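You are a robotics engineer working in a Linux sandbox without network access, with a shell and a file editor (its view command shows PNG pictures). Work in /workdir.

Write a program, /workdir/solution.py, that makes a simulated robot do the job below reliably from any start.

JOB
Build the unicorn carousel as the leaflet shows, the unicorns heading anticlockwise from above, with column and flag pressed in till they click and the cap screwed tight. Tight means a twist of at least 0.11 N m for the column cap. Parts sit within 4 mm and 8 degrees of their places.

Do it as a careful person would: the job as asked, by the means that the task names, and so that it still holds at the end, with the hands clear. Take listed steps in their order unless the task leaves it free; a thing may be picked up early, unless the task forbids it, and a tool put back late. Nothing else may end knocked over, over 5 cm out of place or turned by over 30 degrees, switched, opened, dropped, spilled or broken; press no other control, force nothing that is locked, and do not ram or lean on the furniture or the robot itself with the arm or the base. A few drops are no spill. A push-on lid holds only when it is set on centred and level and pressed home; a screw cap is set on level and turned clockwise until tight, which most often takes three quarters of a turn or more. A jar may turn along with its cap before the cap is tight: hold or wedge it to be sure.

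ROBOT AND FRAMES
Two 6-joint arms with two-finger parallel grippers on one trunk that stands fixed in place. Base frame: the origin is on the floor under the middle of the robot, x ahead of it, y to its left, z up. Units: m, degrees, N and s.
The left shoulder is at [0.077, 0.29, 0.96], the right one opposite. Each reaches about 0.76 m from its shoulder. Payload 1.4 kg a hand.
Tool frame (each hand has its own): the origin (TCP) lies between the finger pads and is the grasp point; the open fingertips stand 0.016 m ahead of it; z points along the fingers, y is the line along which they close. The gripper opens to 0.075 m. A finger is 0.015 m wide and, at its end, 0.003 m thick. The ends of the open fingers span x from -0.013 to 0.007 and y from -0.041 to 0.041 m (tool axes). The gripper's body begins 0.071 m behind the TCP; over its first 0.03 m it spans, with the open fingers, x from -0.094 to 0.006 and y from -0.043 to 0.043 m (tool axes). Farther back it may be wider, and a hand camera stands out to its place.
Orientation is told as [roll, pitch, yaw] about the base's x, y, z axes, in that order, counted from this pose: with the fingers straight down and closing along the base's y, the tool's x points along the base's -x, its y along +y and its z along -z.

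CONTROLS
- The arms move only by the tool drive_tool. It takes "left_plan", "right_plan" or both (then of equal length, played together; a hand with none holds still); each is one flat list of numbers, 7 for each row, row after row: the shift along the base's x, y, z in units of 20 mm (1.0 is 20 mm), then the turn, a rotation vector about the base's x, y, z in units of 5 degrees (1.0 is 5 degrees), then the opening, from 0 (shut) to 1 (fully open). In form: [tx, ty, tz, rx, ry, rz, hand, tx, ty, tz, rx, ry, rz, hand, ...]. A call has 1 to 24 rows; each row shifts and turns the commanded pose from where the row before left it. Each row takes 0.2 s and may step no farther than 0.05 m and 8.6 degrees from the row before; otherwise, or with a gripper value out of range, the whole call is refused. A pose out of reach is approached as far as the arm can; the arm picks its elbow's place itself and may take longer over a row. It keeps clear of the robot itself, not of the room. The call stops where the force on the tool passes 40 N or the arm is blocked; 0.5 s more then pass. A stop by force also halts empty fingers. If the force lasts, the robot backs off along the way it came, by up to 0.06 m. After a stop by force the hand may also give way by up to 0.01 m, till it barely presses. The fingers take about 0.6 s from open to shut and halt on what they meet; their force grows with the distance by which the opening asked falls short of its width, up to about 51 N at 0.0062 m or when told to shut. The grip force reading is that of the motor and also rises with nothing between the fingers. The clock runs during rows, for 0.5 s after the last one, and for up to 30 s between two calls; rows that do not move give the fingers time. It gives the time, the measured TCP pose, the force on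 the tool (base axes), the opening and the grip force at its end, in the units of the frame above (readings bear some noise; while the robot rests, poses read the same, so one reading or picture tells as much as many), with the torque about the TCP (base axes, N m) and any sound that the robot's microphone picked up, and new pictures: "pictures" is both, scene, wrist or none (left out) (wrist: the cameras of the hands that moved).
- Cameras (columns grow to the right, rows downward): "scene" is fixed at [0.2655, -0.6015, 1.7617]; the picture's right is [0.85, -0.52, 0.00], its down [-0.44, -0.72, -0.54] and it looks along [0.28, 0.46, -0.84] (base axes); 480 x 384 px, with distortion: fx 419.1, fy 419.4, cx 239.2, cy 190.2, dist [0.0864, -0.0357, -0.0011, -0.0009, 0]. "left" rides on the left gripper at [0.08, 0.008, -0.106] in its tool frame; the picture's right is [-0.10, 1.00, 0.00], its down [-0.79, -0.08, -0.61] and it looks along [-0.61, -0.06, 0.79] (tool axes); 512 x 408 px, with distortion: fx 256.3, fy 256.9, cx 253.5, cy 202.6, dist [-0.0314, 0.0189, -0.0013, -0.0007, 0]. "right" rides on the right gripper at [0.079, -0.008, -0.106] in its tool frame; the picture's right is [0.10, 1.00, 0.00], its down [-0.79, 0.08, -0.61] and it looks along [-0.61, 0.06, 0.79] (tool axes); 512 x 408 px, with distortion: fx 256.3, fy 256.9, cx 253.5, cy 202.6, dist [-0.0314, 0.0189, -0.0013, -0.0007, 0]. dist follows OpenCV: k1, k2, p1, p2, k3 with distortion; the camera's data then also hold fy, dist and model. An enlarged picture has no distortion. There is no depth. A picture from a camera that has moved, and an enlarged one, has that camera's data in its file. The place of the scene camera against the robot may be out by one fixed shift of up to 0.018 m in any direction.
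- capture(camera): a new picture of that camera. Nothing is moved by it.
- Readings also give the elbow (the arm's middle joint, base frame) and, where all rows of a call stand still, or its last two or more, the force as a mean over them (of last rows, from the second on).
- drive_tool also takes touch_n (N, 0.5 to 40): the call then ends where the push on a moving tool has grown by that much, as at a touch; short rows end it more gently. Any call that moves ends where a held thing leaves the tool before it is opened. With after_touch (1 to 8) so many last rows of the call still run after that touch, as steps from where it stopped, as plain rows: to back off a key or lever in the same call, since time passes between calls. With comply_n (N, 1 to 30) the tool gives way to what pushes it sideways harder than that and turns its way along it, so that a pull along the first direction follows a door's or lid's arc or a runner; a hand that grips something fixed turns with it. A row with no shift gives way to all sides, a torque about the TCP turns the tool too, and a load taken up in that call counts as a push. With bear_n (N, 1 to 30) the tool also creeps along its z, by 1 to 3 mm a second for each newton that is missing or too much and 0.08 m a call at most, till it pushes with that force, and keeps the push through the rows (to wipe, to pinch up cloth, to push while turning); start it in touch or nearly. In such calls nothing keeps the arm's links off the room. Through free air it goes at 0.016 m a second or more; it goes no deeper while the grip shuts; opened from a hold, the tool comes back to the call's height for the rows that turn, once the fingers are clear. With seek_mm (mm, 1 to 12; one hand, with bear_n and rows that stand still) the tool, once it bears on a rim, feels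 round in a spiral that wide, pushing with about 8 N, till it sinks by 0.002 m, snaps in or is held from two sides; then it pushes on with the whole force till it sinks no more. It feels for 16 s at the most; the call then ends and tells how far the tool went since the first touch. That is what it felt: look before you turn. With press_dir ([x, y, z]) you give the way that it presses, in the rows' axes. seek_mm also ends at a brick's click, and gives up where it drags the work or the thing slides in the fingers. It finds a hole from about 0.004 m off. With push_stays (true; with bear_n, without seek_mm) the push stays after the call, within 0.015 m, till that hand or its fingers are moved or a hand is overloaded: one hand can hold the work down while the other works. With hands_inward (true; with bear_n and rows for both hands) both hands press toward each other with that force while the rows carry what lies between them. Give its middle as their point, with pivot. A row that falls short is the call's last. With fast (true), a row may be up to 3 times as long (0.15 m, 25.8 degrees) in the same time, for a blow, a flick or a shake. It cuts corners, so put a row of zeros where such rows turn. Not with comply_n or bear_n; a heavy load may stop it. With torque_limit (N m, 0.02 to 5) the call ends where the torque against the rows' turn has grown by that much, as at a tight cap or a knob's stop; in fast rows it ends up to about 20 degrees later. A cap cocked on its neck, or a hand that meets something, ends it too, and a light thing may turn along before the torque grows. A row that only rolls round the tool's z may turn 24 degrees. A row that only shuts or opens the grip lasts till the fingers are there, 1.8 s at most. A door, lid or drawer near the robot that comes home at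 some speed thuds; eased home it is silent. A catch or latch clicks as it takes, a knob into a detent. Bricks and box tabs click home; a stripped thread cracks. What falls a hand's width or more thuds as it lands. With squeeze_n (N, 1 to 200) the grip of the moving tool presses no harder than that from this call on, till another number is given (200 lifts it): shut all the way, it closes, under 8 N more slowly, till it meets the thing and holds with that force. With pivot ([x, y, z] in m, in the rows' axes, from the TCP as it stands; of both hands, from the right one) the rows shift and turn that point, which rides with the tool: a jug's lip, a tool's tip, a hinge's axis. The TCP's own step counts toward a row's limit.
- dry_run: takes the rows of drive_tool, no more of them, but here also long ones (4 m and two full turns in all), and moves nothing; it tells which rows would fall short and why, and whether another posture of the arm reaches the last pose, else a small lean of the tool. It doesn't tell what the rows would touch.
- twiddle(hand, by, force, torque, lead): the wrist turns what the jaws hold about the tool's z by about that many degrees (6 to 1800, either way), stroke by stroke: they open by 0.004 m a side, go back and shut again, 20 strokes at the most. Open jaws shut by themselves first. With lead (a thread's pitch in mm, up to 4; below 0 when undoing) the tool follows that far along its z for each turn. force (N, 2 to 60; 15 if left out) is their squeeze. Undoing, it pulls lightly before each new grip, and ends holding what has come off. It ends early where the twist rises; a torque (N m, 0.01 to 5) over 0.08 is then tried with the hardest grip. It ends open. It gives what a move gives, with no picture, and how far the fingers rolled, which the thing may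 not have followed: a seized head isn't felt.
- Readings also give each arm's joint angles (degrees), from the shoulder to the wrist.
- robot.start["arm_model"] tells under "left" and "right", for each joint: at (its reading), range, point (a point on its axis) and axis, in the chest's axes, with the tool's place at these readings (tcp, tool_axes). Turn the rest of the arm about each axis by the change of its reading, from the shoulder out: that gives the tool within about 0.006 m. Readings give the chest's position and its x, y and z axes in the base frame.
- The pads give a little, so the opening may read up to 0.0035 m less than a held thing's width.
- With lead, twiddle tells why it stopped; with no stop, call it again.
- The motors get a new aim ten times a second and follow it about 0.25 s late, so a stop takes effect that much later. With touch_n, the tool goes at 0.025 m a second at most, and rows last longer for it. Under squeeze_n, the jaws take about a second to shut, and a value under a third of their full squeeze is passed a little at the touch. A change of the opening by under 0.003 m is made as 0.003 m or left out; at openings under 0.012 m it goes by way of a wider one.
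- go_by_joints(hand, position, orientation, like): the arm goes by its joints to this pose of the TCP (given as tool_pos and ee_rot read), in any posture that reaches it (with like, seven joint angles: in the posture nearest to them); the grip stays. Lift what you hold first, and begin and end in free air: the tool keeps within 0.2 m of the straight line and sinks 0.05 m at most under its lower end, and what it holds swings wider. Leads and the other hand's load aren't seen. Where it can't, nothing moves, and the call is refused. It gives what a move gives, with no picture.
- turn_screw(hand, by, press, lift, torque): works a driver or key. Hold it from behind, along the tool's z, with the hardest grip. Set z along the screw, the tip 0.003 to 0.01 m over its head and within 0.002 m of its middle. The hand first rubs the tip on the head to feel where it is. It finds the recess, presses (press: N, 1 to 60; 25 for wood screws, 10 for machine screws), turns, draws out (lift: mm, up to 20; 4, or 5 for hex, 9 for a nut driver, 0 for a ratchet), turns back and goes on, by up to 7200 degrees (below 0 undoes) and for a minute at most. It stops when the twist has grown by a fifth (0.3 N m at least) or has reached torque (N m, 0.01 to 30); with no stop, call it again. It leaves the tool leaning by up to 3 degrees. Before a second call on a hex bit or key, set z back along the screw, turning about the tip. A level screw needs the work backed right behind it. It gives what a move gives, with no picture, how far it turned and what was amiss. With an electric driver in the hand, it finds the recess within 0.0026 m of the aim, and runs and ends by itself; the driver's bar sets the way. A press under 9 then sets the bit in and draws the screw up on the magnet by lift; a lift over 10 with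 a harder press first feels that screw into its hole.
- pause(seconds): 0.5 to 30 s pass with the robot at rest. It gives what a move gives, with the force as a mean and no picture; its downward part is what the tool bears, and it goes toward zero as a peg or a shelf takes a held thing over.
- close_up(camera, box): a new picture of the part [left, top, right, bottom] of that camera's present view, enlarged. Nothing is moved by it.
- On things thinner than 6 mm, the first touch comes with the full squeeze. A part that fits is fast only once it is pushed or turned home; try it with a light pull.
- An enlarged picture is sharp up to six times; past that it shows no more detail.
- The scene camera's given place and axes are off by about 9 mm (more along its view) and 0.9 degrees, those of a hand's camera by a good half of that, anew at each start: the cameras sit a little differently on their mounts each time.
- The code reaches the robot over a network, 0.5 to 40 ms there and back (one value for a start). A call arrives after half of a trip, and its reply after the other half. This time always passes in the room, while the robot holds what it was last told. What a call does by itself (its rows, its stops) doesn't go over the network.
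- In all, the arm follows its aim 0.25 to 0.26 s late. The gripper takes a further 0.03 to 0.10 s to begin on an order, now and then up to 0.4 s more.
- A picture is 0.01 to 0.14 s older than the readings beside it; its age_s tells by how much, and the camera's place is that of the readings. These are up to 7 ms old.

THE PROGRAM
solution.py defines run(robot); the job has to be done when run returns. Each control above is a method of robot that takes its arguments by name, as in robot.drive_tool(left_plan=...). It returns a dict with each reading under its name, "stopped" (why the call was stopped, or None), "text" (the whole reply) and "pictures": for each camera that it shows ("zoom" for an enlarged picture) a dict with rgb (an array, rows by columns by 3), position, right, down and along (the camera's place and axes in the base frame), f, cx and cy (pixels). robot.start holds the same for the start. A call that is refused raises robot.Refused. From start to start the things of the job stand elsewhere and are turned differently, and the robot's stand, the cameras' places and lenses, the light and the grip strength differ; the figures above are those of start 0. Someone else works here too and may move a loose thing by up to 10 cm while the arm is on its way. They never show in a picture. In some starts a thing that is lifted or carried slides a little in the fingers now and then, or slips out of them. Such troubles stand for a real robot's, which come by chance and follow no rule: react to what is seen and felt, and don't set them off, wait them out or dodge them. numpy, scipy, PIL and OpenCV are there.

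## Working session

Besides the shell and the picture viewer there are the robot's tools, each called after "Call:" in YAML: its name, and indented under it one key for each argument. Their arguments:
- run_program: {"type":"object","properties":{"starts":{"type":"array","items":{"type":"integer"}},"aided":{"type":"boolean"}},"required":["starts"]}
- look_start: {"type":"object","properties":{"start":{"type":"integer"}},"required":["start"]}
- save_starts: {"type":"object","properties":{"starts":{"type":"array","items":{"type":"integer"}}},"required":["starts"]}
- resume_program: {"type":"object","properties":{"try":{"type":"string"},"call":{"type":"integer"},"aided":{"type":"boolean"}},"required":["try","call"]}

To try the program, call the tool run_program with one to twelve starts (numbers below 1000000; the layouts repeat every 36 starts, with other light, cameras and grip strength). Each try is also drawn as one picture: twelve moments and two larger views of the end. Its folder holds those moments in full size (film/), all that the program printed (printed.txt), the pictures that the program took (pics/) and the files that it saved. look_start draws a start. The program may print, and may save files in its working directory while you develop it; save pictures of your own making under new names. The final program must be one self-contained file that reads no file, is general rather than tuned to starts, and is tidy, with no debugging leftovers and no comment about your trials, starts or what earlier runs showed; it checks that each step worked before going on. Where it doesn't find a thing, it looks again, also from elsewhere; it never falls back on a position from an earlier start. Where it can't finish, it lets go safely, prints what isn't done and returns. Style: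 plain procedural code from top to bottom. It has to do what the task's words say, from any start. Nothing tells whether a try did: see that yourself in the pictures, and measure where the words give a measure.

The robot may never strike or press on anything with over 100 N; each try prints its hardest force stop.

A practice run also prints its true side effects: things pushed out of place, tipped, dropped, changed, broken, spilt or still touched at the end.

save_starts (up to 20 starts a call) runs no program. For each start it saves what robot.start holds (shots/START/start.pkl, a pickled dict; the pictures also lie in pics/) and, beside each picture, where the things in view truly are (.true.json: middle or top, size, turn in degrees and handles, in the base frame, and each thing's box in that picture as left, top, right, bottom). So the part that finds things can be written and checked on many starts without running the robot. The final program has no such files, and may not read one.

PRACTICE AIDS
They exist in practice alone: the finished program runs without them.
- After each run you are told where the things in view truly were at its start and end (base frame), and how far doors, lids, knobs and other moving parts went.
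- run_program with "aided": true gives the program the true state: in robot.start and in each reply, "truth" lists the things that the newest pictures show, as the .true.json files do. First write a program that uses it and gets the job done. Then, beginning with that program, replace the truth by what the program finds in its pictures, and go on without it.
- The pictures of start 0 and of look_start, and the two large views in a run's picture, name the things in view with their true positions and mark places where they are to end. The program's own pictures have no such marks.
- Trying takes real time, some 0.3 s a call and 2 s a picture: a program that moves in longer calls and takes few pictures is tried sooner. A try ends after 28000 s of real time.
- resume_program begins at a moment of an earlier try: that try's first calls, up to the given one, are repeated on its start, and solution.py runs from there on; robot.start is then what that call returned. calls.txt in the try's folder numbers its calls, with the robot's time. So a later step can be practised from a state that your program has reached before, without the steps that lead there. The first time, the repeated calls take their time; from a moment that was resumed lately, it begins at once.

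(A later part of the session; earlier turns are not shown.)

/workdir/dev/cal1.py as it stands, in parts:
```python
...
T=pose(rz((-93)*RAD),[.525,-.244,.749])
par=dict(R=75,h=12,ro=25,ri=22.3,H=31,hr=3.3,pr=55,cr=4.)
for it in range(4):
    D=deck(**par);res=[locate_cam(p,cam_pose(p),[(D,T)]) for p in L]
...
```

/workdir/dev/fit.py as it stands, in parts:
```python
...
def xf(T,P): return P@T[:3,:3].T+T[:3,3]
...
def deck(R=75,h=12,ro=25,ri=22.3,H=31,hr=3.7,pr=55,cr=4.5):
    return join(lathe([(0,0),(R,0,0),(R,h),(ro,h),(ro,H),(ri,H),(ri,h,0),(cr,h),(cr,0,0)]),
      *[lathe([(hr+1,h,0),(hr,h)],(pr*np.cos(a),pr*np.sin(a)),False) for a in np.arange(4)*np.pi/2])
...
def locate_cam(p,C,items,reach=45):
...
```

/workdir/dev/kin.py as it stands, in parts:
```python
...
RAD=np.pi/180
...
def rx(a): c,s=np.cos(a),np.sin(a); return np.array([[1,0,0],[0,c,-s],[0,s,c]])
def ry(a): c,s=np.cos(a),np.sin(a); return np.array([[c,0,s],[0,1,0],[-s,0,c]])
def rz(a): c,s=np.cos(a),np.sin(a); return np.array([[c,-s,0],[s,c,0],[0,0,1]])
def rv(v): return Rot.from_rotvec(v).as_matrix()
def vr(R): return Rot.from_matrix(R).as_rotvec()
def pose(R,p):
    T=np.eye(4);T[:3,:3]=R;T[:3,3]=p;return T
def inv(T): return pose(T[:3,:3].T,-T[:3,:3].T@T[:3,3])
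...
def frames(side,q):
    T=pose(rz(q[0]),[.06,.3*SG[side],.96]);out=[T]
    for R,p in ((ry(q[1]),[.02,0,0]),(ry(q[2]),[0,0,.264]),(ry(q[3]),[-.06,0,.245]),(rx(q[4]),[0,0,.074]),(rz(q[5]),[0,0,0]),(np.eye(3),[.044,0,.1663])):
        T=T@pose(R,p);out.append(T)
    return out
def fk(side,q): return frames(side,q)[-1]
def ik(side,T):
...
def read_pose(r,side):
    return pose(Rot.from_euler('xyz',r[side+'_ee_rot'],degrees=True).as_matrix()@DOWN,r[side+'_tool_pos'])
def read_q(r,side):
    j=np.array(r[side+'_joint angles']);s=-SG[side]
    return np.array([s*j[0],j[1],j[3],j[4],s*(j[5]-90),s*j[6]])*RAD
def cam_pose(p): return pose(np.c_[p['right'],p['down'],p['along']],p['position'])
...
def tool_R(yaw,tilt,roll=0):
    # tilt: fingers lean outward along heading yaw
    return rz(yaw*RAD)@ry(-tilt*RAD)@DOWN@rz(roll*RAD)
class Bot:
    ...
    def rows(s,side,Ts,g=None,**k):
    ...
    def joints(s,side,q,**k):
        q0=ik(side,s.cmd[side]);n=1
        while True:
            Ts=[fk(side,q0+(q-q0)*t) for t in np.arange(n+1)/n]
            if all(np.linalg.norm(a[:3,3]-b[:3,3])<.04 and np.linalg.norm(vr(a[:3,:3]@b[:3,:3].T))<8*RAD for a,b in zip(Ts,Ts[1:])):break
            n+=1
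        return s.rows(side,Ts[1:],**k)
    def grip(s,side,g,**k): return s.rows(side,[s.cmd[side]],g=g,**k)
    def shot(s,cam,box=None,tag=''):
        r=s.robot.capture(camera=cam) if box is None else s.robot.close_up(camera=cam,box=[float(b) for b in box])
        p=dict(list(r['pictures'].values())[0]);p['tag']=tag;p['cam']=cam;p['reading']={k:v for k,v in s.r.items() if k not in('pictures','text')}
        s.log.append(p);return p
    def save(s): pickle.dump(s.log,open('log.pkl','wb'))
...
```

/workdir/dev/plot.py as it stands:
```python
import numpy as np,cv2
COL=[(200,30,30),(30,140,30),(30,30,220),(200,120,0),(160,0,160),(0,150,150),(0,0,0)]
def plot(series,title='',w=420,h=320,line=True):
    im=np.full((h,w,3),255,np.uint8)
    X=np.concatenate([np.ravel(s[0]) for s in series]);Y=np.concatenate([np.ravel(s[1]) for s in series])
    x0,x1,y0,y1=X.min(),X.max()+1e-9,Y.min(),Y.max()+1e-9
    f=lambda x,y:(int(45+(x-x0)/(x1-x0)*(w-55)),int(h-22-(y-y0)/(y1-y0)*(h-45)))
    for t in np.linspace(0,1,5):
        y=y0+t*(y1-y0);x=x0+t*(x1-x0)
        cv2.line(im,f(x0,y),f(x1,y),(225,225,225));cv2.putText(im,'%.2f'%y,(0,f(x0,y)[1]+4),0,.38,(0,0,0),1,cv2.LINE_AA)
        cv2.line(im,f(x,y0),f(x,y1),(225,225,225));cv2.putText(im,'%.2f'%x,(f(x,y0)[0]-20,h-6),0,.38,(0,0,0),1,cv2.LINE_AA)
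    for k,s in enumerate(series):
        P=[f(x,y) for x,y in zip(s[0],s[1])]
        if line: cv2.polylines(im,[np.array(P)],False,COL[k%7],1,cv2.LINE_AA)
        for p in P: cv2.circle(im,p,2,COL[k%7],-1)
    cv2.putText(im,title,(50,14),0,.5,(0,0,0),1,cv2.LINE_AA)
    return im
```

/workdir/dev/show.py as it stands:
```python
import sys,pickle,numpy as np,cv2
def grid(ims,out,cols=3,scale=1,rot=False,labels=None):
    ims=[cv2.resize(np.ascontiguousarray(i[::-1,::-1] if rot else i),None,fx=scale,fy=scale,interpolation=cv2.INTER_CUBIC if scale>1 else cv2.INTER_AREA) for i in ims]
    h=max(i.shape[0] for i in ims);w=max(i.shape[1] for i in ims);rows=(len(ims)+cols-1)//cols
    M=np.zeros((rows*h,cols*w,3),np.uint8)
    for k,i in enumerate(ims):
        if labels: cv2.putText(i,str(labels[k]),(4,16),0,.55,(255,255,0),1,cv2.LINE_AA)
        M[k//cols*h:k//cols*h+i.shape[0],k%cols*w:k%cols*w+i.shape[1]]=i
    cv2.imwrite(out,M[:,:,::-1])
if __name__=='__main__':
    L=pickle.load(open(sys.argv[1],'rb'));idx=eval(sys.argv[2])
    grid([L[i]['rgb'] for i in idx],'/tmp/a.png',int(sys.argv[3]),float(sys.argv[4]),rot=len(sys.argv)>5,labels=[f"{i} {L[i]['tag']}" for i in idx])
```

View /tmp/a.png

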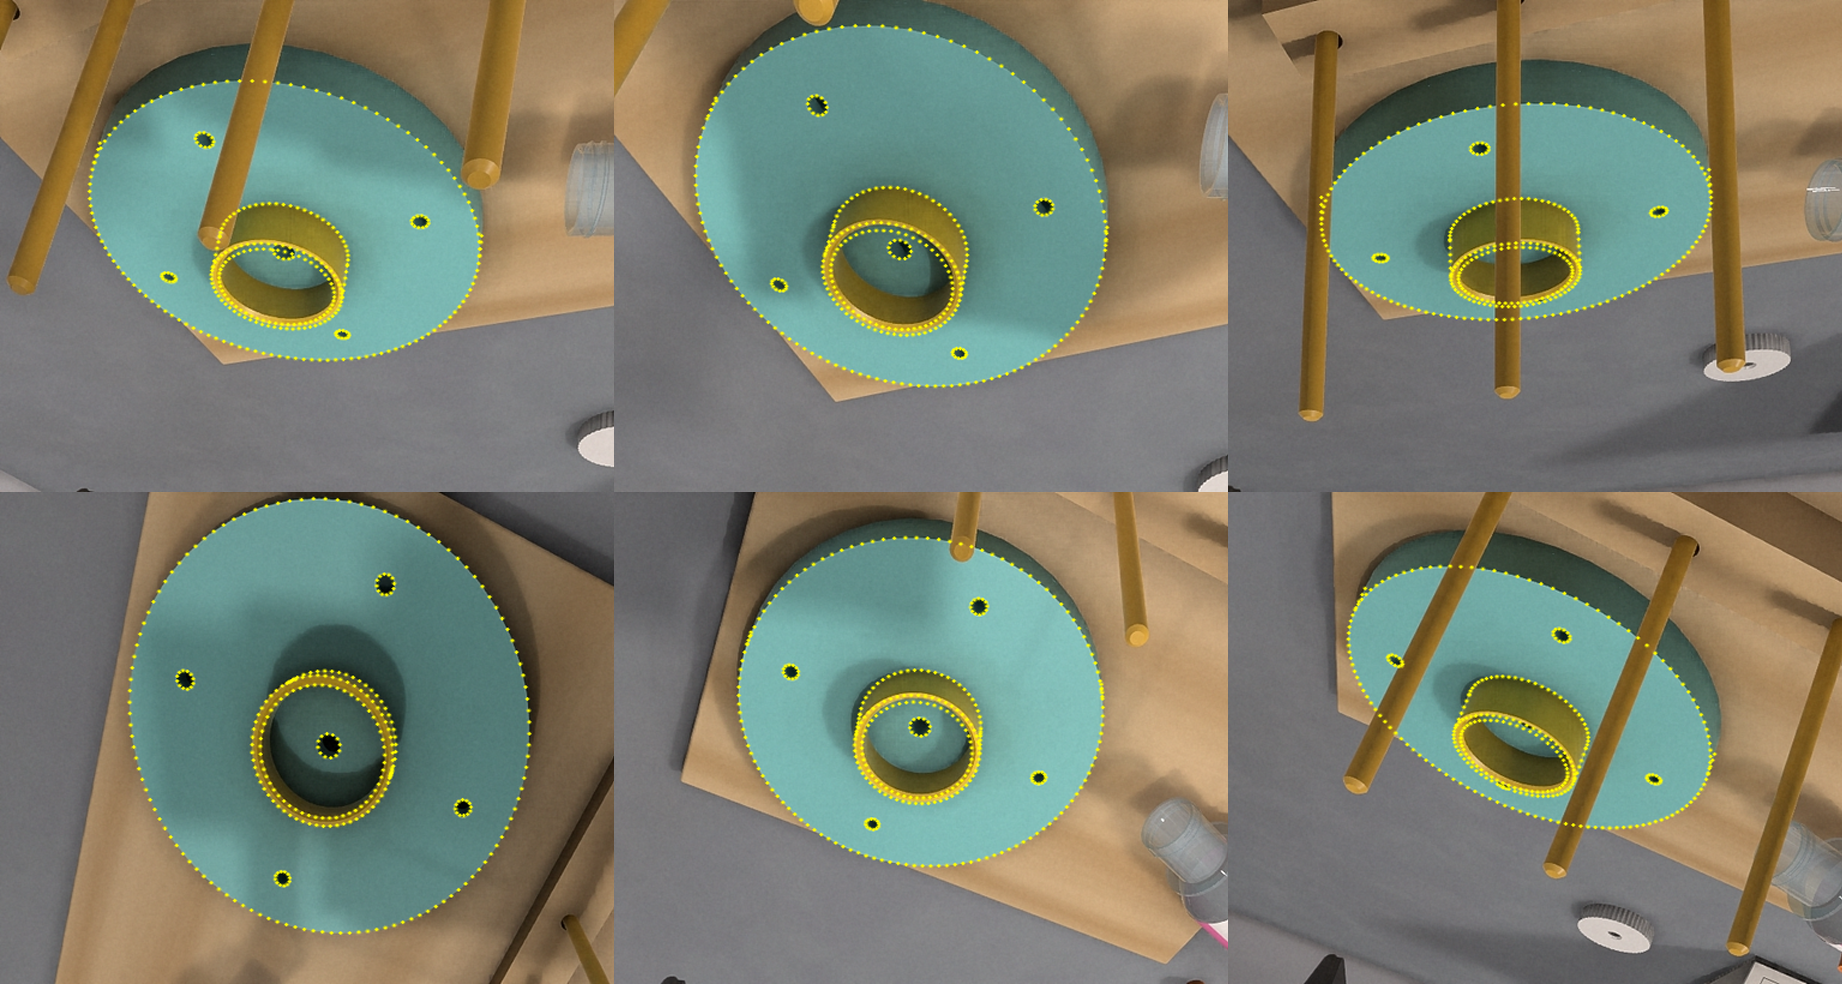

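```bash
cd /workdir/dev && sed -i 's/par=dict(R=75,h=12,ro=25,ri=22.3,H=31,hr=3.3,pr=55,cr=4.)/par=dict(R=75,h=15,ro=25.3,ri=22.3,H=31,hr=3.,pr=56,cr=4.2)/; s/range(4):/range(3):/' cal1.py && python3 cal1.py && cat > cal2.py <<'EOF'
from fit import *
D=deck(R=75,h=15,ro=25.4,ri=22.4,H=31,hr=3.,pr=56,cr=4.2)
out={}
for st,T in ((4,pose(rz((-93)*RAD),[.525,-.244,.749])),(3,pose(rz(2*RAD),[.487,-.426,.749]))):
    L=pickle.load(open(f'../runs/007_start{st}/log.pkl','rb'));rows=[]
    s0=pickle.load(open(f'../shots/{st}/start.pkl','rb'))
    for p in L:
        C,H,q,m,_=locate_cam(p,cam_pose(p),[(D,T)],60)
        rows.append(dict(C=C,H=H,good=q,med=m,Cr=cam_pose(p),reading=p['reading'],qcmd=p['qcmd'],tag=p['tag']))
        p.pop('im');p.pop('maps')
    print(st,np.round(sorted(r['good'] for r in rows)[:8],2),np.median([r['med'] for r in rows]))
    M=np.array([inv(read_pose(r['reading'],'right'))@r['Cr'] for r in rows]);print(M.mean(0),M.std(0)[:3])
    out[st]=(T,rows)
pickle.dump(out,open('cal.pkl','wb'))
EOF
python3 cal2.py
```

```text
0.8859240146439924 0.7063953488372093 0.19756690324028403
0 [75. 15.]; 1 [25.41 14.93]; 2 [25.51 31.04]; 3 [22.26 29.78]; 4 [ 4.22 15.04]; 5 [ 3.01 15.02]; 6 [ 2.97 15.01]; 7 [ 3.   15.02]; 8 [ 3.03 15.04]; pr 56.041634119947304
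0.8787460381115395 0.7275362318840579 0.09443578569841188
0 [75. 15.]; 1 [25.44 14.96]; 2 [25.52 31.04]; 3 [22.25 29.81]; 4 [ 4.22 15.04]; 5 [ 3.01 15.02]; 6 [ 2.98 15.  ]; 7 [ 3.   15.02]; 8 [ 3.03 15.04]; pr 56.048214412577586
0.8786439334314053 0.7275362318840579 0.09552042617375255
0 [75. 15.]; 1 [25.44 14.97]; 2 [25.52 31.04]; 3 [22.25 29.81]; 4 [ 4.22 15.04]; 5 [ 3.01 15.03]; 6 [ 2.98 15.  ]; 7 [ 3.   15.02]; 8 [ 3.03 15.04]; pr 56.048750575903156
4 [0.71 0.75 0.77 0.78 0.81 0.81 0.82 0.82] 0.1310530883637
[[ 0.097  -0.7867 -0.6097  0.0796]
 [ 0.9953  0.0766  0.0594 -0.008 ]
 [-0.     -0.6126  0.7904 -0.1064]
 [ 0.      0.      0.      1.    ]] [[0.0005 0.0004 0.0005 0.0002]
 [0.0001 0.0006 0.0007 0.0002]
 [0.0007 0.0005 0.0004 0.0001]]
3 [0.69 0.7  0.7  0.7  0.7  0.7  0.7  0.7 ] 0.1595024071895068
[[ 0.0987 -0.7864 -0.6097  0.0796]
 [ 0.9951  0.078   0.0604 -0.0079]
 [ 0.0001 -0.6127  0.7903 -0.1064]
 [ 0.      0.      0.      1.    ]] [[0.0005 0.0005 0.0006 0.0002]
 [0.0001 0.0006 0.0007 0.0002]
 [0.0008 0.0007 0.0005 0.0002]]
```

```bash
cd /workdir/dev && cat > cal3.py <<'EOF'
from fit import *
from plot import plot; from show import grid
from scipy.optimize import least_squares
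out=pickle.load(open('cal.pkl','rb'));s='right'
def grav(q):
    F=frames(s,q);m=[(1,[0,0,.13],1.4),(2,[-.05,0,.12],1.0),(3,[0,0,.05],.45),(4,[0,0,.02],.35),(5,[0,0,.07],.65)]
    t=np.zeros(6)
    for i,k in enumerate((2,1,1,1,0,2)):
        for j,c,w in m:
            if j>=i: t[i]+=F[i][:3,k]@np.cross(xf(F[j],np.array(c))-F[i][:3,3],[0,0,-9.81*w])
    return t
def tw(d): return pose(rv(d[3:]),d[:3])
def df(A,B): E=inv(A)@B; return np.r_[E[:3,3],vr(E[:3,:3])]
ims=[]
for st,(Td,rows) in out.items():
    M=np.mean([inv(read_pose(r['reading'],s))@r['Cr'] for r in rows],0);U,_,V=np.linalg.svd(M[:3,:3]);M[:3,:3]=U@V
    Q=np.array([ik(s,r['Cr']@inv(M)) for r in rows]);G=np.array([grav(q) for q in Q]);E=np.array([r['qcmd'] for r in rows])-Q
    raw=np.array([df(r['Cr'],r['C']) for r in rows]);print(st,'raw mean',raw.mean(0)*[1e3,1e3,1e3,57,57,57],'sd',raw.std(0)*[1e3,1e3,1e3,57,57,57])
    for name,feat in (('off',[]),('+grav',[G]),('+dir',[G,np.tanh(E/.004)]),('+sign g',[G,np.tanh(E/.004),np.tanh(G/.1)]),('+scale',[G,np.tanh(E/.004),np.tanh(G/.1),Q]),('+sin',[G,np.tanh(E/.004),np.tanh(G/.1),np.sin(Q),np.cos(Q)])):
        F=np.array([np.ones_like(Q)]+feat)
        def res(x,rs=False):
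            dq=(F*x[12:].reshape(-1,1,6)).sum(0);W=Td@tw(x[:6])@inv(Td)
            R=np.array([df(fk(s,q+d)@M@tw(x[6:12]),W@r['C']) for q,d,r in zip(Q,dq,rows)])
            if rs: return R,dq,W
            return np.r_[(R/([.0005]*3+[.002]*3))[:60].ravel(),x[:6]/([.0004]*3+[.0005,.0005,.005]),x[6:12]/([.004]*3+[.007]*3),x[12:]/.05]
        x=least_squares(res,np.zeros(12+6*len(F)),loss='soft_l1',max_nfev=8).x;R,dq,W=res(x,True)
        print(name,'res',np.round(R[:60].std(0)*[1e3,1e3,1e3,57,57,57],2))
        if name in('+dir','+sign g','+scale'): print(' deck',x[:6]*1e3,'mount',x[6:12]*[1e3,1e3,1e3,57,57,57]);print(np.round(x[12:].reshape(-1,6)/RAD,2))
        if name=='+sign g':
            Qt=np.array([ik(s,W@r['C']@inv(M@tw(x[6:12]))) for r in rows]);D=(Qt-Q)/RAD
            if st==4:
              ims+=[plot([(G[:60,j] if j not in(0,5) else Q[:60,j]/RAD,D[:60,j])],f'dq{j+1} vs grav',line=False,w=330,h=260) for j in range(6)]
            ims+=[plot([(Q[60:,j]/RAD,D[60:,j])],f'ramp dq{j+1} vs q',w=330,h=260) for j in range(6)]
grid(ims,'/tmp/a.png',6)
EOF
time python3 cal3.py
```

```text
4 raw mean [ 0.6427 -5.6857 -5.0281 -1.2935  0.7085 -1.3188] sd [3.7704 2.7834 1.3728 0.8453 0.9899 0.9591]
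off res [1.03 1.47 1.28 0.18 0.14 0.14]
+grav res [2.27 1.17 2.02 0.38 0.38 0.35]
+dir res [2.48 1.19 1.98 0.38 0.36 0.34]
 deck [ 1.3992  4.0033  4.7241 -4.2033  2.3102 -3.6452] mount [-1.0607 -4.364  -1.2038 -0.0761  0.1658 -0.205 ]
[[ 0.3  -0.03 -0.05 -0.15  0.12 -0.27]
 [-0.   -0.01 -0.24 -0.02  0.01  0.  ]
 [-0.07  0.02  0.03 -0.03 -0.02 -0.04]]
+sign g res [2.4  1.17 1.91 0.37 0.36 0.35]
 deck [ 1.4054  4.0829  4.6803 -4.1951  2.3396 -3.6489] mount [-1.0738 -4.2747 -1.1898 -0.0745  0.1669 -0.2065]
[[ 0.3  -0.03 -0.05 -0.14  0.12 -0.28]
 [-0.   -0.01 -0.23 -0.02  0.01  0.  ]
 [-0.07  0.02  0.03 -0.03 -0.02 -0.04]
 [ 0.   -0.03 -0.05 -0.06  0.03  0.  ]]
+scale res [2.32 1.1  1.71 0.36 0.32 0.36]
 deck [ 1.3092  4.3314  4.3538 -4.0632  2.2939 -3.6545] mount [-1.0728 -4.0169 -1.3038 -0.0691  0.1694 -0.2031]
[[ 0.3  -0.03 -0.04 -0.13  0.11 -0.28]
 [ 0.   -0.01 -0.2  -0.02  0.01 -0.  ]
 [-0.08  0.02  0.03 -0.03 -0.01 -0.04]
 [-0.   -0.03 -0.04 -0.05  0.03  0.  ]
 [ 0.07  0.02 -0.07 -0.16 -0.02 -0.06]]
+sin res [2.46 1.17 1.93 0.29 0.32 0.31]
3 raw mean [-3.035  -2.5     1.2826  0.7918  0.1399  0.9132] sd [1.0284 1.4689 0.7098 0.5468 0.2336 0.3164]
off res [0.62 0.67 1.21 0.4  0.25 0.2 ]
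+grav res [0.65 0.69 1.08 0.46 0.29 0.23]
+dir res [0.51 0.49 0.88 0.4  0.26 0.2 ]
 deck [-0.2454  0.9103  0.3754 -4.2032  1.1031  0.3484] mount [-2.1349 -1.1473  0.615   0.1385  0.0296  0.1721]
[[-0.05  0.02  0.01  0.01 -0.2   0.1 ]
 [ 0.    0.    0.06  0.02  0.01 -0.  ]
 [-0.09 -0.07  0.02 -0.01 -0.   -0.03]]
+sign g res [0.51 0.5  0.88 0.41 0.25 0.2 ]
 deck [-0.2537  0.9339  0.4153 -4.0699  1.1189  0.3235] mount [-2.123  -1.1513  0.6564  0.1292  0.029   0.1661]
[[-0.05  0.02  0.01  0.01 -0.2   0.1 ]
 [-0.    0.    0.05  0.02  0.   -0.  ]
 [-0.09 -0.07  0.02 -0.01 -0.   -0.03]
 [-0.    0.02  0.01  0.03  0.03  0.  ]]
+scale res [0.57 0.67 1.02 0.42 0.29 0.29]
 deck [-0.0423  0.865   0.6216 -3.8844  1.2886  0.1896] mount [-2.1446 -1.1873  0.5209  0.111   0.031   0.1505]
[[-0.04  0.02  0.01  0.   -0.19  0.09]
 [-0.    0.02  0.04  0.02  0.   -0.  ]
 [-0.09 -0.07  0.02 -0.02  0.   -0.03]
 [-0.    0.02  0.01  0.03  0.02  0.  ]
 [ 0.01 -0.01  0.02 -0.01 -0.01 -0.04]]
+sin res [0.64 0.86 1.22 0.32 0.32 0.32]
real	0m18.639s
user	0m21.628s
sys	0m0.080s
```

View /tmp/a.png

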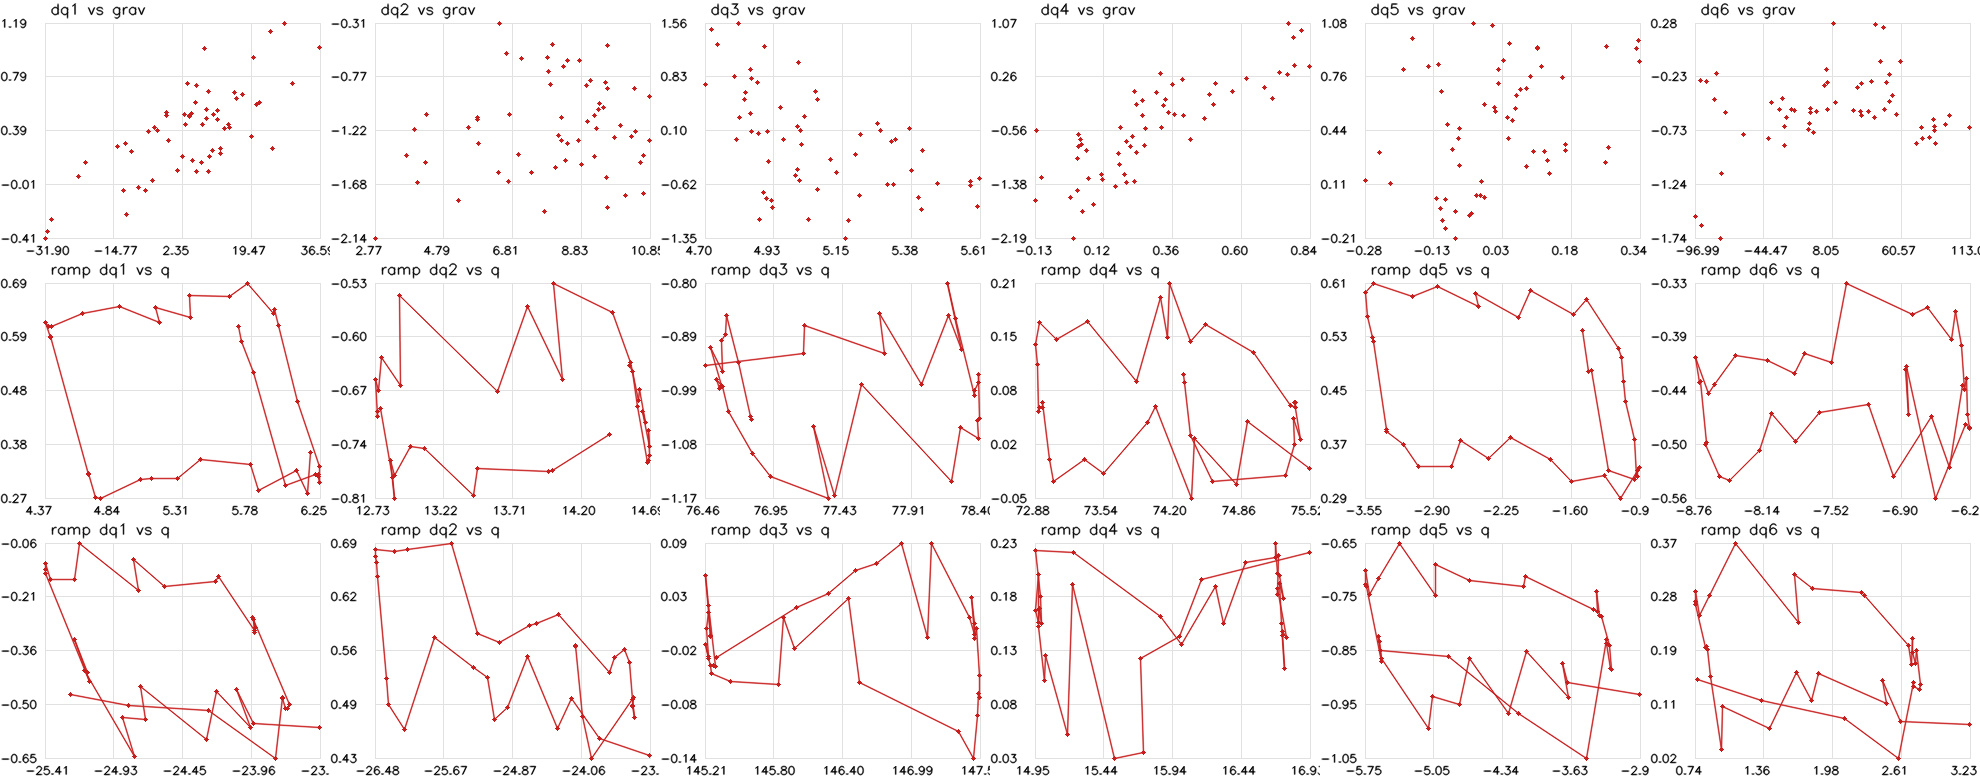

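```bash
cd /workdir/dev && python3 - <<'EOF'
s=open('cal3.py').read()
s=s.replace("x=least_squares(res,np.zeros(12+6*len(F)),loss='soft_l1',max_nfev=8).x;","x=gn(res,np.zeros(12+6*len(F)));")
s=s.replace("ims=[]\n","""ims=[]
def gn(res,x):
    for it in range(3):
        r=res(x);J=np.array([(res(x+1e-6*e)-r)/1e-6 for e in np.eye(len(x))]).T
        w=1/np.sqrt(1+(r/3)**2) if it else np.ones(len(r));w[360:]=1
        x=x-np.linalg.lstsq(J*w[:,None],r*w,rcond=None)[0]
    return x
""")
open('cal3.py','w').write(s)
EOF
python3 cal3.py
```

```text
4 raw mean [ 0.6427 -5.6857 -5.0281 -1.2935  0.7085 -1.3188] sd [3.7704 2.7834 1.3728 0.8453 0.9899 0.9591]
off res [0.69 0.88 0.69 0.1  0.11 0.13]
+grav res [0.84 0.71 0.67 0.09 0.11 0.14]
+dir res [0.64 0.5  0.42 0.08 0.07 0.08]
 deck [-0.8644  5.8463  0.9954 -3.3963  0.2904 10.8894] mount [ 0.2779 -2.3268 -4.3524  0.2936  0.3084  0.2004]
[[ 0.57 -0.94  3.13 -2.23  0.61 -1.42]
 [-0.    0.04 -0.51  0.65  0.26 -0.  ]
 [-0.17 -0.06 -0.07 -0.04 -0.08 -0.07]]
+sign g res [0.65 0.5  0.44 0.07 0.06 0.07]
 deck [-0.8694  5.87    0.9435 -3.3471  0.2986 10.8263] mount [ 0.3075 -2.2922 -4.3716  0.2879  0.3178  0.207 ]
[[ 0.57 -0.46  1.59 -2.29  0.62 -1.42]
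 [-0.    0.04 -0.51  0.58 -0.36 -0.  ]
 [-0.17 -0.07 -0.08 -0.04 -0.07 -0.07]
 [-0.   -0.46  1.59  0.06  0.13  0.  ]]
+scale res [0.64 0.51 0.47 0.06 0.08 0.08]
 deck [-0.6898  4.806   0.9946 -2.8485  0.1996 10.4348] mount [ 0.233  -2.2276 -4.5495  0.2904  0.3077  0.2022]
[[ 0.57 -1.05  2.13 -2.03  0.64 -1.38]
 [-0.    0.22 -0.49  0.7   2.12  0.  ]
 [-0.19 -0.04 -0.04 -0.02 -0.08 -0.06]
 [-0.   -1.05  2.13 -0.    0.12 -0.  ]
 [ 0.25 -1.49 -0.51 -0.39  1.25 -0.02]]
+sin res [0.61 0.48 0.46 0.07 0.08 0.08]
3 raw mean [-3.035  -2.5     1.2826  0.7918  0.1399  0.9132] sd [1.0284 1.4689 0.7098 0.5468 0.2336 0.3164]
off res [0.55 0.6  0.66 0.11 0.16 0.14]
+grav res [0.55 0.6  0.62 0.1  0.15 0.13]
+dir res [0.3  0.46 0.41 0.09 0.09 0.08]
 deck [-0.3878  0.2223  0.5108 -1.9415  1.6398 -6.0909] mount [-2.6895 -1.1346  0.4783  0.8249 -0.0588  0.0417]
[[-0.25 -0.12  0.76 -0.14 -0.79  0.54]
 [-0.    0.01 -0.1   0.13 -0.68  0.  ]
 [-0.18 -0.05 -0.01 -0.04 -0.06 -0.1 ]]
+sign g res [0.3  0.46 0.37 0.08 0.09 0.08]
 deck [-0.3143  0.1987  0.4648 -1.9888  1.642  -6.1534] mount [-2.6824 -1.0842  0.4819  0.8106 -0.0582  0.0421]
[[-0.25 -0.04  0.32 -0.21 -0.79  0.54]
 [ 0.    0.01 -0.08 -0.02 -1.41 -0.  ]
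 [-0.18 -0.05 -0.01 -0.03 -0.06 -0.1 ]
 [-0.   -0.04  0.32  0.13  0.16  0.  ]]
+scale res [0.3  0.48 0.34 0.08 0.09 0.07]
 deck [-0.1672  0.1521  0.3476 -1.9492  1.4136 -6.3194] mount [-2.6671 -1.5531  0.9363  0.8301 -0.0589  0.0413]
[[-0.21  0.09  0.28 -0.23 -0.79  0.55]
 [-0.   -0.05 -0.14  0.03  1.06 -0.  ]
 [-0.2  -0.05 -0.01 -0.04 -0.06 -0.09]
 [ 0.    0.09  0.28  0.12  0.11 -0.  ]
 [ 0.16  0.54  0.17  0.1   1.13 -0.02]]
+sin res [0.31 0.48 0.34 0.08 0.08 0.06]
```

View /tmp/a.png

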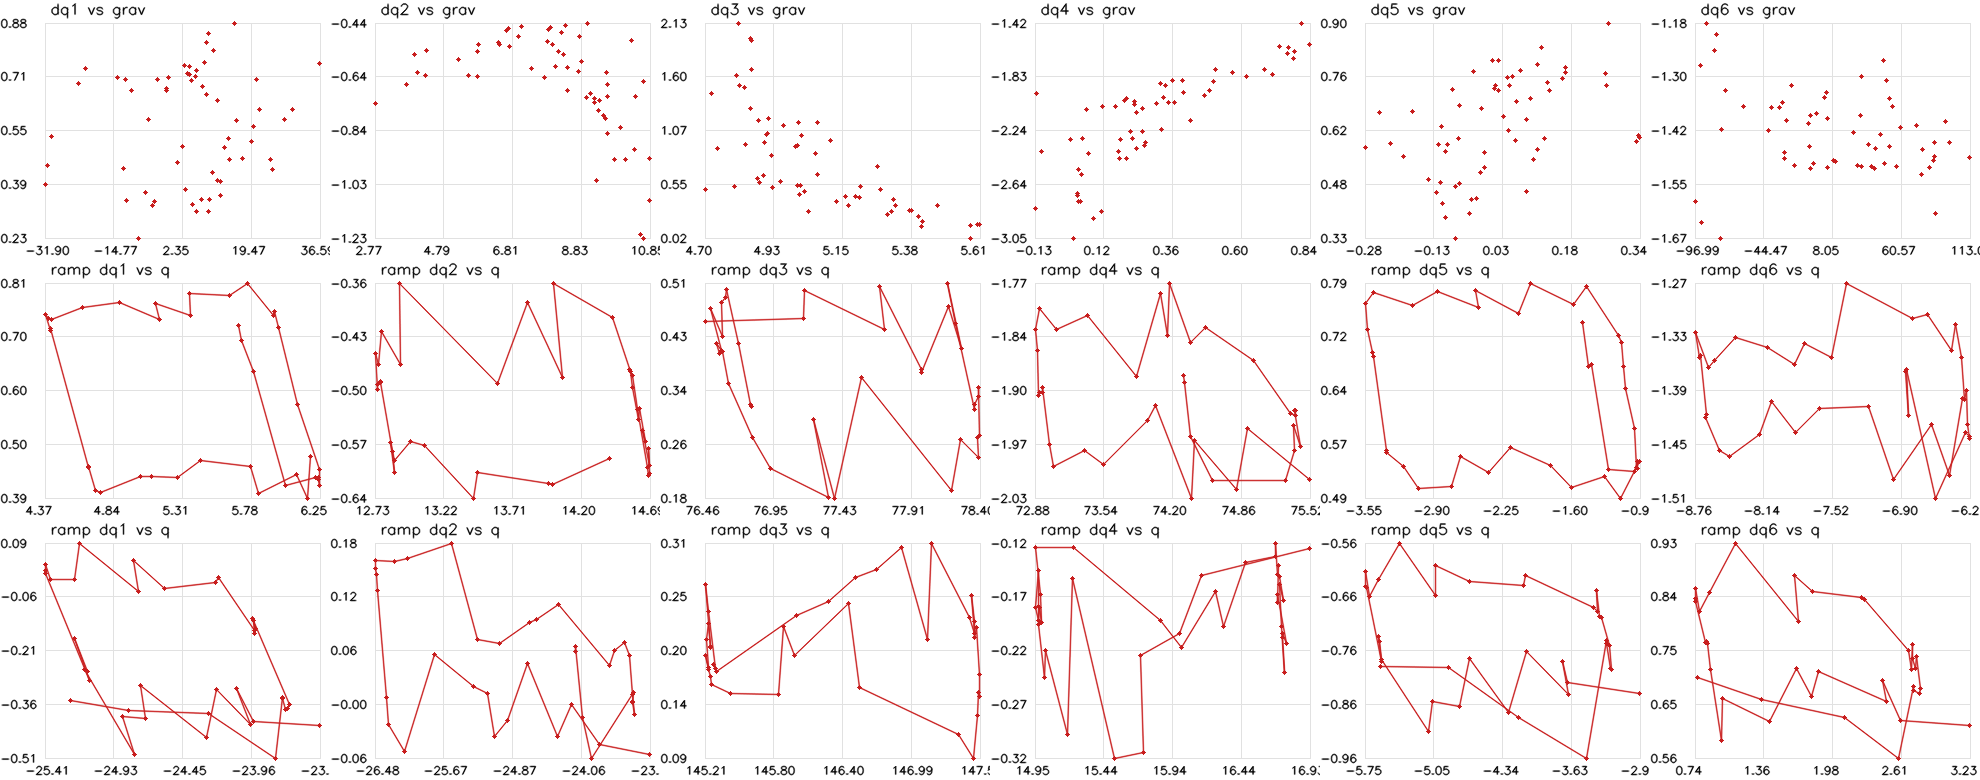

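```bash
cd /workdir/dev && cat > cal4.py <<'EOF'
from fit import *
exec(open('cal3.py').read().split('ims=[]')[0].split('import least_squares')[1])
def fk2(q,e):
    T=pose(rz(q[0]),[.06,-.3,.96])
    T=pose(rv([e[0],e[1],0]),T[:3,3]+e[2:5])@pose(rz(q[0]),[0,0,0])
    for i,(R,p) in enumerate(((ry(q[1]),[.02,0,0]),(ry(q[2]),[0,0,.264]),(ry(q[3]),[-.06,0,.245]),(rx(q[4]),[0,0,.074]),(rz(q[5]),[0,0,0]))):
        T=T@tw(e[5+6*i:11+6*i])@pose(R,p)
    return T@pose(np.eye(3),[.044,0,.1663])
def gn(res,x):
    for it in range(3):
        r=res(x);J=np.array([(res(x+1e-6*e)-r)/1e-6 for e in np.eye(len(x))]).T
        x=x-np.linalg.lstsq(J,r,rcond=None)[0]
    return x,np.sqrt(np.diag(np.linalg.inv(J.T@J)))
for st,(Td,rows) in out.items():
    rows=rows[:60]
    M=np.mean([inv(read_pose(r['reading'],s))@r['Cr'] for r in rows],0);U,_,V=np.linalg.svd(M[:3,:3]);M[:3,:3]=U@V
    Q=np.array([ik(s,r['Cr']@inv(M)) for r in rows]);G=np.array([grav(q) for q in Q]);E=np.array([r['qcmd'] for r in rows])-Q
    print(st,'q vs read',np.round((Q-np.array([read_q(r['reading'],s) for r in rows])).std(0)/RAD,2))
    F=np.array([np.ones_like(Q),G-G.mean(0),np.tanh(E/.004)])
    for name,sig in (('base t',[0,0,1,1,1]+[0]*30),('base tr',[1]*5+[0]*30),('links',[0]*5+[1,1,1,0,0,0]*5),('all',[1]*35)):
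        sig=np.array(sig)*.005+1e-7
        def res(x,rs=False):
            dq=(F*x[12:30].reshape(-1,1,6)).sum(0);W=Td@tw(x[:6])@inv(Td)
            R=np.array([df(fk2(q+d,x[30:])@M@tw(x[6:12]),W@r['C']) for q,d,r in zip(Q,dq,rows)])
            if rs: return R
            return np.r_[(R/([.0003]*3+[.001]*3)).ravel(),x[:6]/([.0003]*3+[.0003,.0003,.005]),x[6:12]/([.004]*3+[.007]*3),x[12:30]/.05,x[30:]/sig]
        x,sd=gn(res,np.zeros(65));R=res(x,True)
        print(name,'res',np.round(R.std(0)*[1e3,1e3,1e3,57,57,57],2),'deck',np.round(x[:6]*1e3,1),'mount',np.round(x[6:12]*[1e3,1e3,1e3,57,57,57],1))
        if name in('base tr','all'):
            print(np.round(x[12:30].reshape(-1,6)/RAD,2));print(np.round(x[30:35]*1e3,1))
        if name=='all': print(np.round(x[35:].reshape(-1,6)*1e3,1))
EOF
python3 cal4.py
```

```text
4 q vs read [0.04 0.05 0.08 0.06 0.04 0.04]
base t res [0.32 0.39 0.3  0.08 0.06 0.07] deck [ 0.   0.  -0.  -0.9  0.6  2.1] mount [ 0.2 -3.3 -3.2  0.3  0.3  0.2]
base tr res [0.3  0.33 0.29 0.07 0.06 0.05] deck [ 0.   0.  -0.  -0.1  0.   2.1] mount [ 0.1 -4.  -2.3  0.3  0.3  0.2]
[[ 0.07  0.47  0.   -2.04  0.56 -1.4 ]
 [-0.    0.04  0.05  0.3   1.02 -0.  ]
 [-0.18 -0.04 -0.03 -0.02 -0.08 -0.06]]
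[ -0.8 -12.2 -10.1   3.3   0.6]
links res [0.51 0.38 0.4  0.07 0.07 0.06] deck [-0.3  2.1  0.  -1.3  0.1  9.8] mount [ 0.1 -1.6 -4.7  0.3  0.3  0.2]
all res [0.28 0.31 0.29 0.06 0.06 0.05] deck [ 0.   0.  -0.  -0.1  0.   1.9] mount [ 0.2 -3.7 -2.7  0.3  0.3  0.2]
[[-0.01  0.43 -0.12 -1.87  0.6  -1.39]
 [ 0.    0.05  0.04  0.36  1.15  0.  ]
 [-0.18 -0.04 -0.02 -0.02 -0.09 -0.06]]
[ -1.  -13.4  -9.5   3.    0.5]
[[-1.1  0.2  0.7  2.2  0.1 -0. ]
 [ 0.4  0.2 -0.5 -0.7  0.1  0.8]
 [ 1.   0.2  0.8  0.5 -0.  -0.6]
 [-0.1  0.2  0.3  0.1 -0.3 -0.8]
 [-0.1  0.2  0.2  0.1  1.2 -0.2]]
3 q vs read [0.04 0.05 0.09 0.07 0.04 0.04]
base t res [0.3  0.43 0.38 0.08 0.09 0.08] deck [-0.   0.   0.  -2.2  1.8 -1. ] mount [-2.7 -0.5 -0.1  0.8 -0.1  0. ]
base tr res [0.26 0.37 0.27 0.07 0.05 0.04] deck [-0.   0.   0.  -0.   0.1 -1.1] mount [-2.6 -1.8  1.4  0.8 -0.1  0. ]
[[ 0.04  0.7   0.16  0.21 -0.61  0.49]
 [ 0.    0.05 -0.06  0.37  0.86 -0.  ]
 [-0.19 -0.05 -0.02 -0.05 -0.07 -0.08]]
[  0.4 -18.6   0.3  -2.6  -1.8]
links res [0.32 0.4  0.32 0.08 0.09 0.08] deck [-0.   0.1  0.  -1.6  1.6 -6.1] mount [-2.7 -0.7  0.   0.8 -0.1  0. ]
all res [0.24 0.36 0.27 0.07 0.05 0.04] deck [-0.   0.   0.  -0.   0.1 -1.1] mount [-2.6 -0.8  0.1  0.8 -0.1  0. ]
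[[ 0.01  0.52  0.31  0.18 -0.56  0.33]
 [-0.    0.06 -0.04  0.49  0.79  0.  ]
 [-0.19 -0.06 -0.02 -0.04 -0.07 -0.09]]
[  2.5 -18.6   1.   -2.8  -0.3]
[[-0.9 -0.1 -0.3  0.8  0.1  0. ]
 [ 0.1 -0.1 -0.2 -1.   0.1  0.3]
 [-0.  -0.1  0.5  0.3  0.1 -1.6]
 [-0.  -0.1  1.7 -0.1  0.   2.9]
 [-0.   0.7  0.9 -0.1  0.   0.1]]
```

```bash
cd /workdir
cat > solution.py <<'EOF'
import sys; sys.path.insert(0,'/workdir/dev')
from kin import *
def run(robot):
    B=Bot(robot);s='right';rng=np.random.default_rng(0)
    def qr(): return read_q(B.r,s)*.3+.7*ik(s,B.T(s))
    out=[]
    T0=pose(tool_R(25,30),[.42,-.15,.95]);q0=ik(s,T0);B.joints(s,q0)
    D=np.array([.4,1.25,.9,.9,.55,.6])*RAD
    for i in range(200):
        n=1+i%2
        q=qr();sg=np.where(abs(q-q0)>1*RAD,np.sign(q0-q),rng.choice([-1,1],6))
        a=sg*(D*rng.uniform(.8,1.7,6)+rng.uniform(0,.5,6)*RAD*(n==1))*(rng.random(6)<.6)
        B.rows(s,[fk(s,q)]+[fk(s,q+a)]*n+[fk(s,q)])
        out.append(np.r_[n,a/RAD,(qr()-q)/RAD])
    np.save('pulse.npy',out)
    B.joints(s,ik(s,pose(tool_R(0,0),[.40,-.12,1.0])))
    for g in (1,.7,.4,.15,0):
        B.grip(s,g);B.rows(s,[B.cmd[s]]*3)
        B.shot(s,[60,60,450,372],f'own{g}');B.shot(s,[160,130,350,282],f'own{g}');print(g,B.r['right_grip_width'])
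    l='left'
    for g in (1,0):
      B.grip(s,g)
      for yaw in (0,-45,-90,45,90):
        B.joints(s,ik(s,pose(tool_R(yaw,0),[.37,-.15,1.0])))
        q=ik(l,pose(tool_R(-90,70),[.37,.12,1.08]));B.joints(l,q)
        B.shot(l,[90,10,420,274],f'hand {g} {yaw}')
    B.save()
EOF
```

```text
(no output)
```

Call:
run_program:
  starts: [0]

```text
start 0: the program ran to its end; ended at 295 s after 254 calls; force stops 0; side effects: none; picture: runs/008_start0/film.png
truly, at the start (base frame, m): carousel base middle [0.592, -0.027, 0.763], turned -73.0 degrees; bearing disc middle [0.679, -0.226, 0.754], turned -39.0 degrees; carousel deck middle [0.736, -0.44, 0.764], turned -144.0 degrees; carousel pole middle [0.544, -0.281, 0.811], turned -89.0 degrees; long straw middle [0.427, -0.12, 0.76], turned -94.0 degrees; foam unicorn middle [0.502, 0.33, 0.779], turned -175.0 degrees; carousel pole middle [0.545, -0.331, 0.811], turned -89.0 degrees; short straw middle [0.4, -0.39, 0.749], turned -148.0 degrees; foam unicorn middle [0.507, 0.28, 0.779], turned -175.0 degrees; carousel pole middle [0.546, -0.381, 0.811], turned -89.0 degrees; long straw middle [0.564, -0.197, 0.745], turned -1.0 degrees; foam unicorn middle [0.511, 0.23, 0.779], turned -175.0 degrees; carousel pole middle [0.547, -0.431, 0.811], turned -89.0 degrees; short straw middle [0.572, -0.488, 0.758], turned -89.0 degrees; foam unicorn middle [0.516, 0.18, 0.779], turned -175.0 degrees; striped canopy middle [0.682, 0.376, 0.775], turned -94.0 degrees
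truly, at the end (base frame, m): carousel base middle [0.592, -0.027, 0.763], turned -73.0 degrees; bearing disc middle [0.679, -0.226, 0.754], turned -39.0 degrees; carousel deck middle [0.736, -0.44, 0.764], turned -144.0 degrees; carousel pole middle [0.544, -0.281, 0.811], turned -89.0 degrees; long straw middle [0.427, -0.12, 0.76], turned -94.0 degrees; foam unicorn middle [0.502, 0.33, 0.779], turned -175.0 degrees; carousel pole middle [0.545, -0.331, 0.811], turned -89.0 degrees; short straw middle [0.4, -0.39, 0.749], turned -148.0 degrees; foam unicorn middle [0.507, 0.28, 0.779], turned -175.0 degrees; carousel pole middle [0.546, -0.381, 0.811], turned -89.0 degrees; long straw middle [0.564, -0.197, 0.745], turned -1.0 degrees; foam unicorn middle [0.511, 0.23, 0.779], turned -175.0 degrees; carousel pole middle [0.547, -0.431, 0.811], turned -89.0 degrees; short straw middle [0.572, -0.488, 0.758], turned -89.0 degrees; foam unicorn middle [0.516, 0.18, 0.779], turned -175.0 degrees; striped canopy middle [0.682, 0.376, 0.775], turned -94.0 degrees
1 0.075
0.7 0.0529
0.4 0.03
0.15 0.0109
0 0.0
```

```bash
cd /workdir/dev && python3 - <<'EOF'
from plot import *; from show import grid
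import glob,pickle
f=sorted(glob.glob('../runs/*/pulse.npy'))[-1];A=np.load(f)
ims=[plot([(A[A[:,0]==n,1+j],A[A[:,0]==n,7+j]) for n in (1,2)],'dq%d vs pulse (red 1 row, green 2)'%(j+1),line=False,w=520,h=380) for j in range(6)]
grid(ims,'/tmp/b.png',3)
L=pickle.load(open(f.replace('pulse.npy','log.pkl'),'rb'));idx=[0,1,5,9,10,11,12,14,15,17,18,19]
grid([L[i]['rgb'] for i in idx],'/tmp/a.png',4,.95,rot=True,labels=[L[i]['tag'] for i in idx])
EOF
```

```text
(no output)
```

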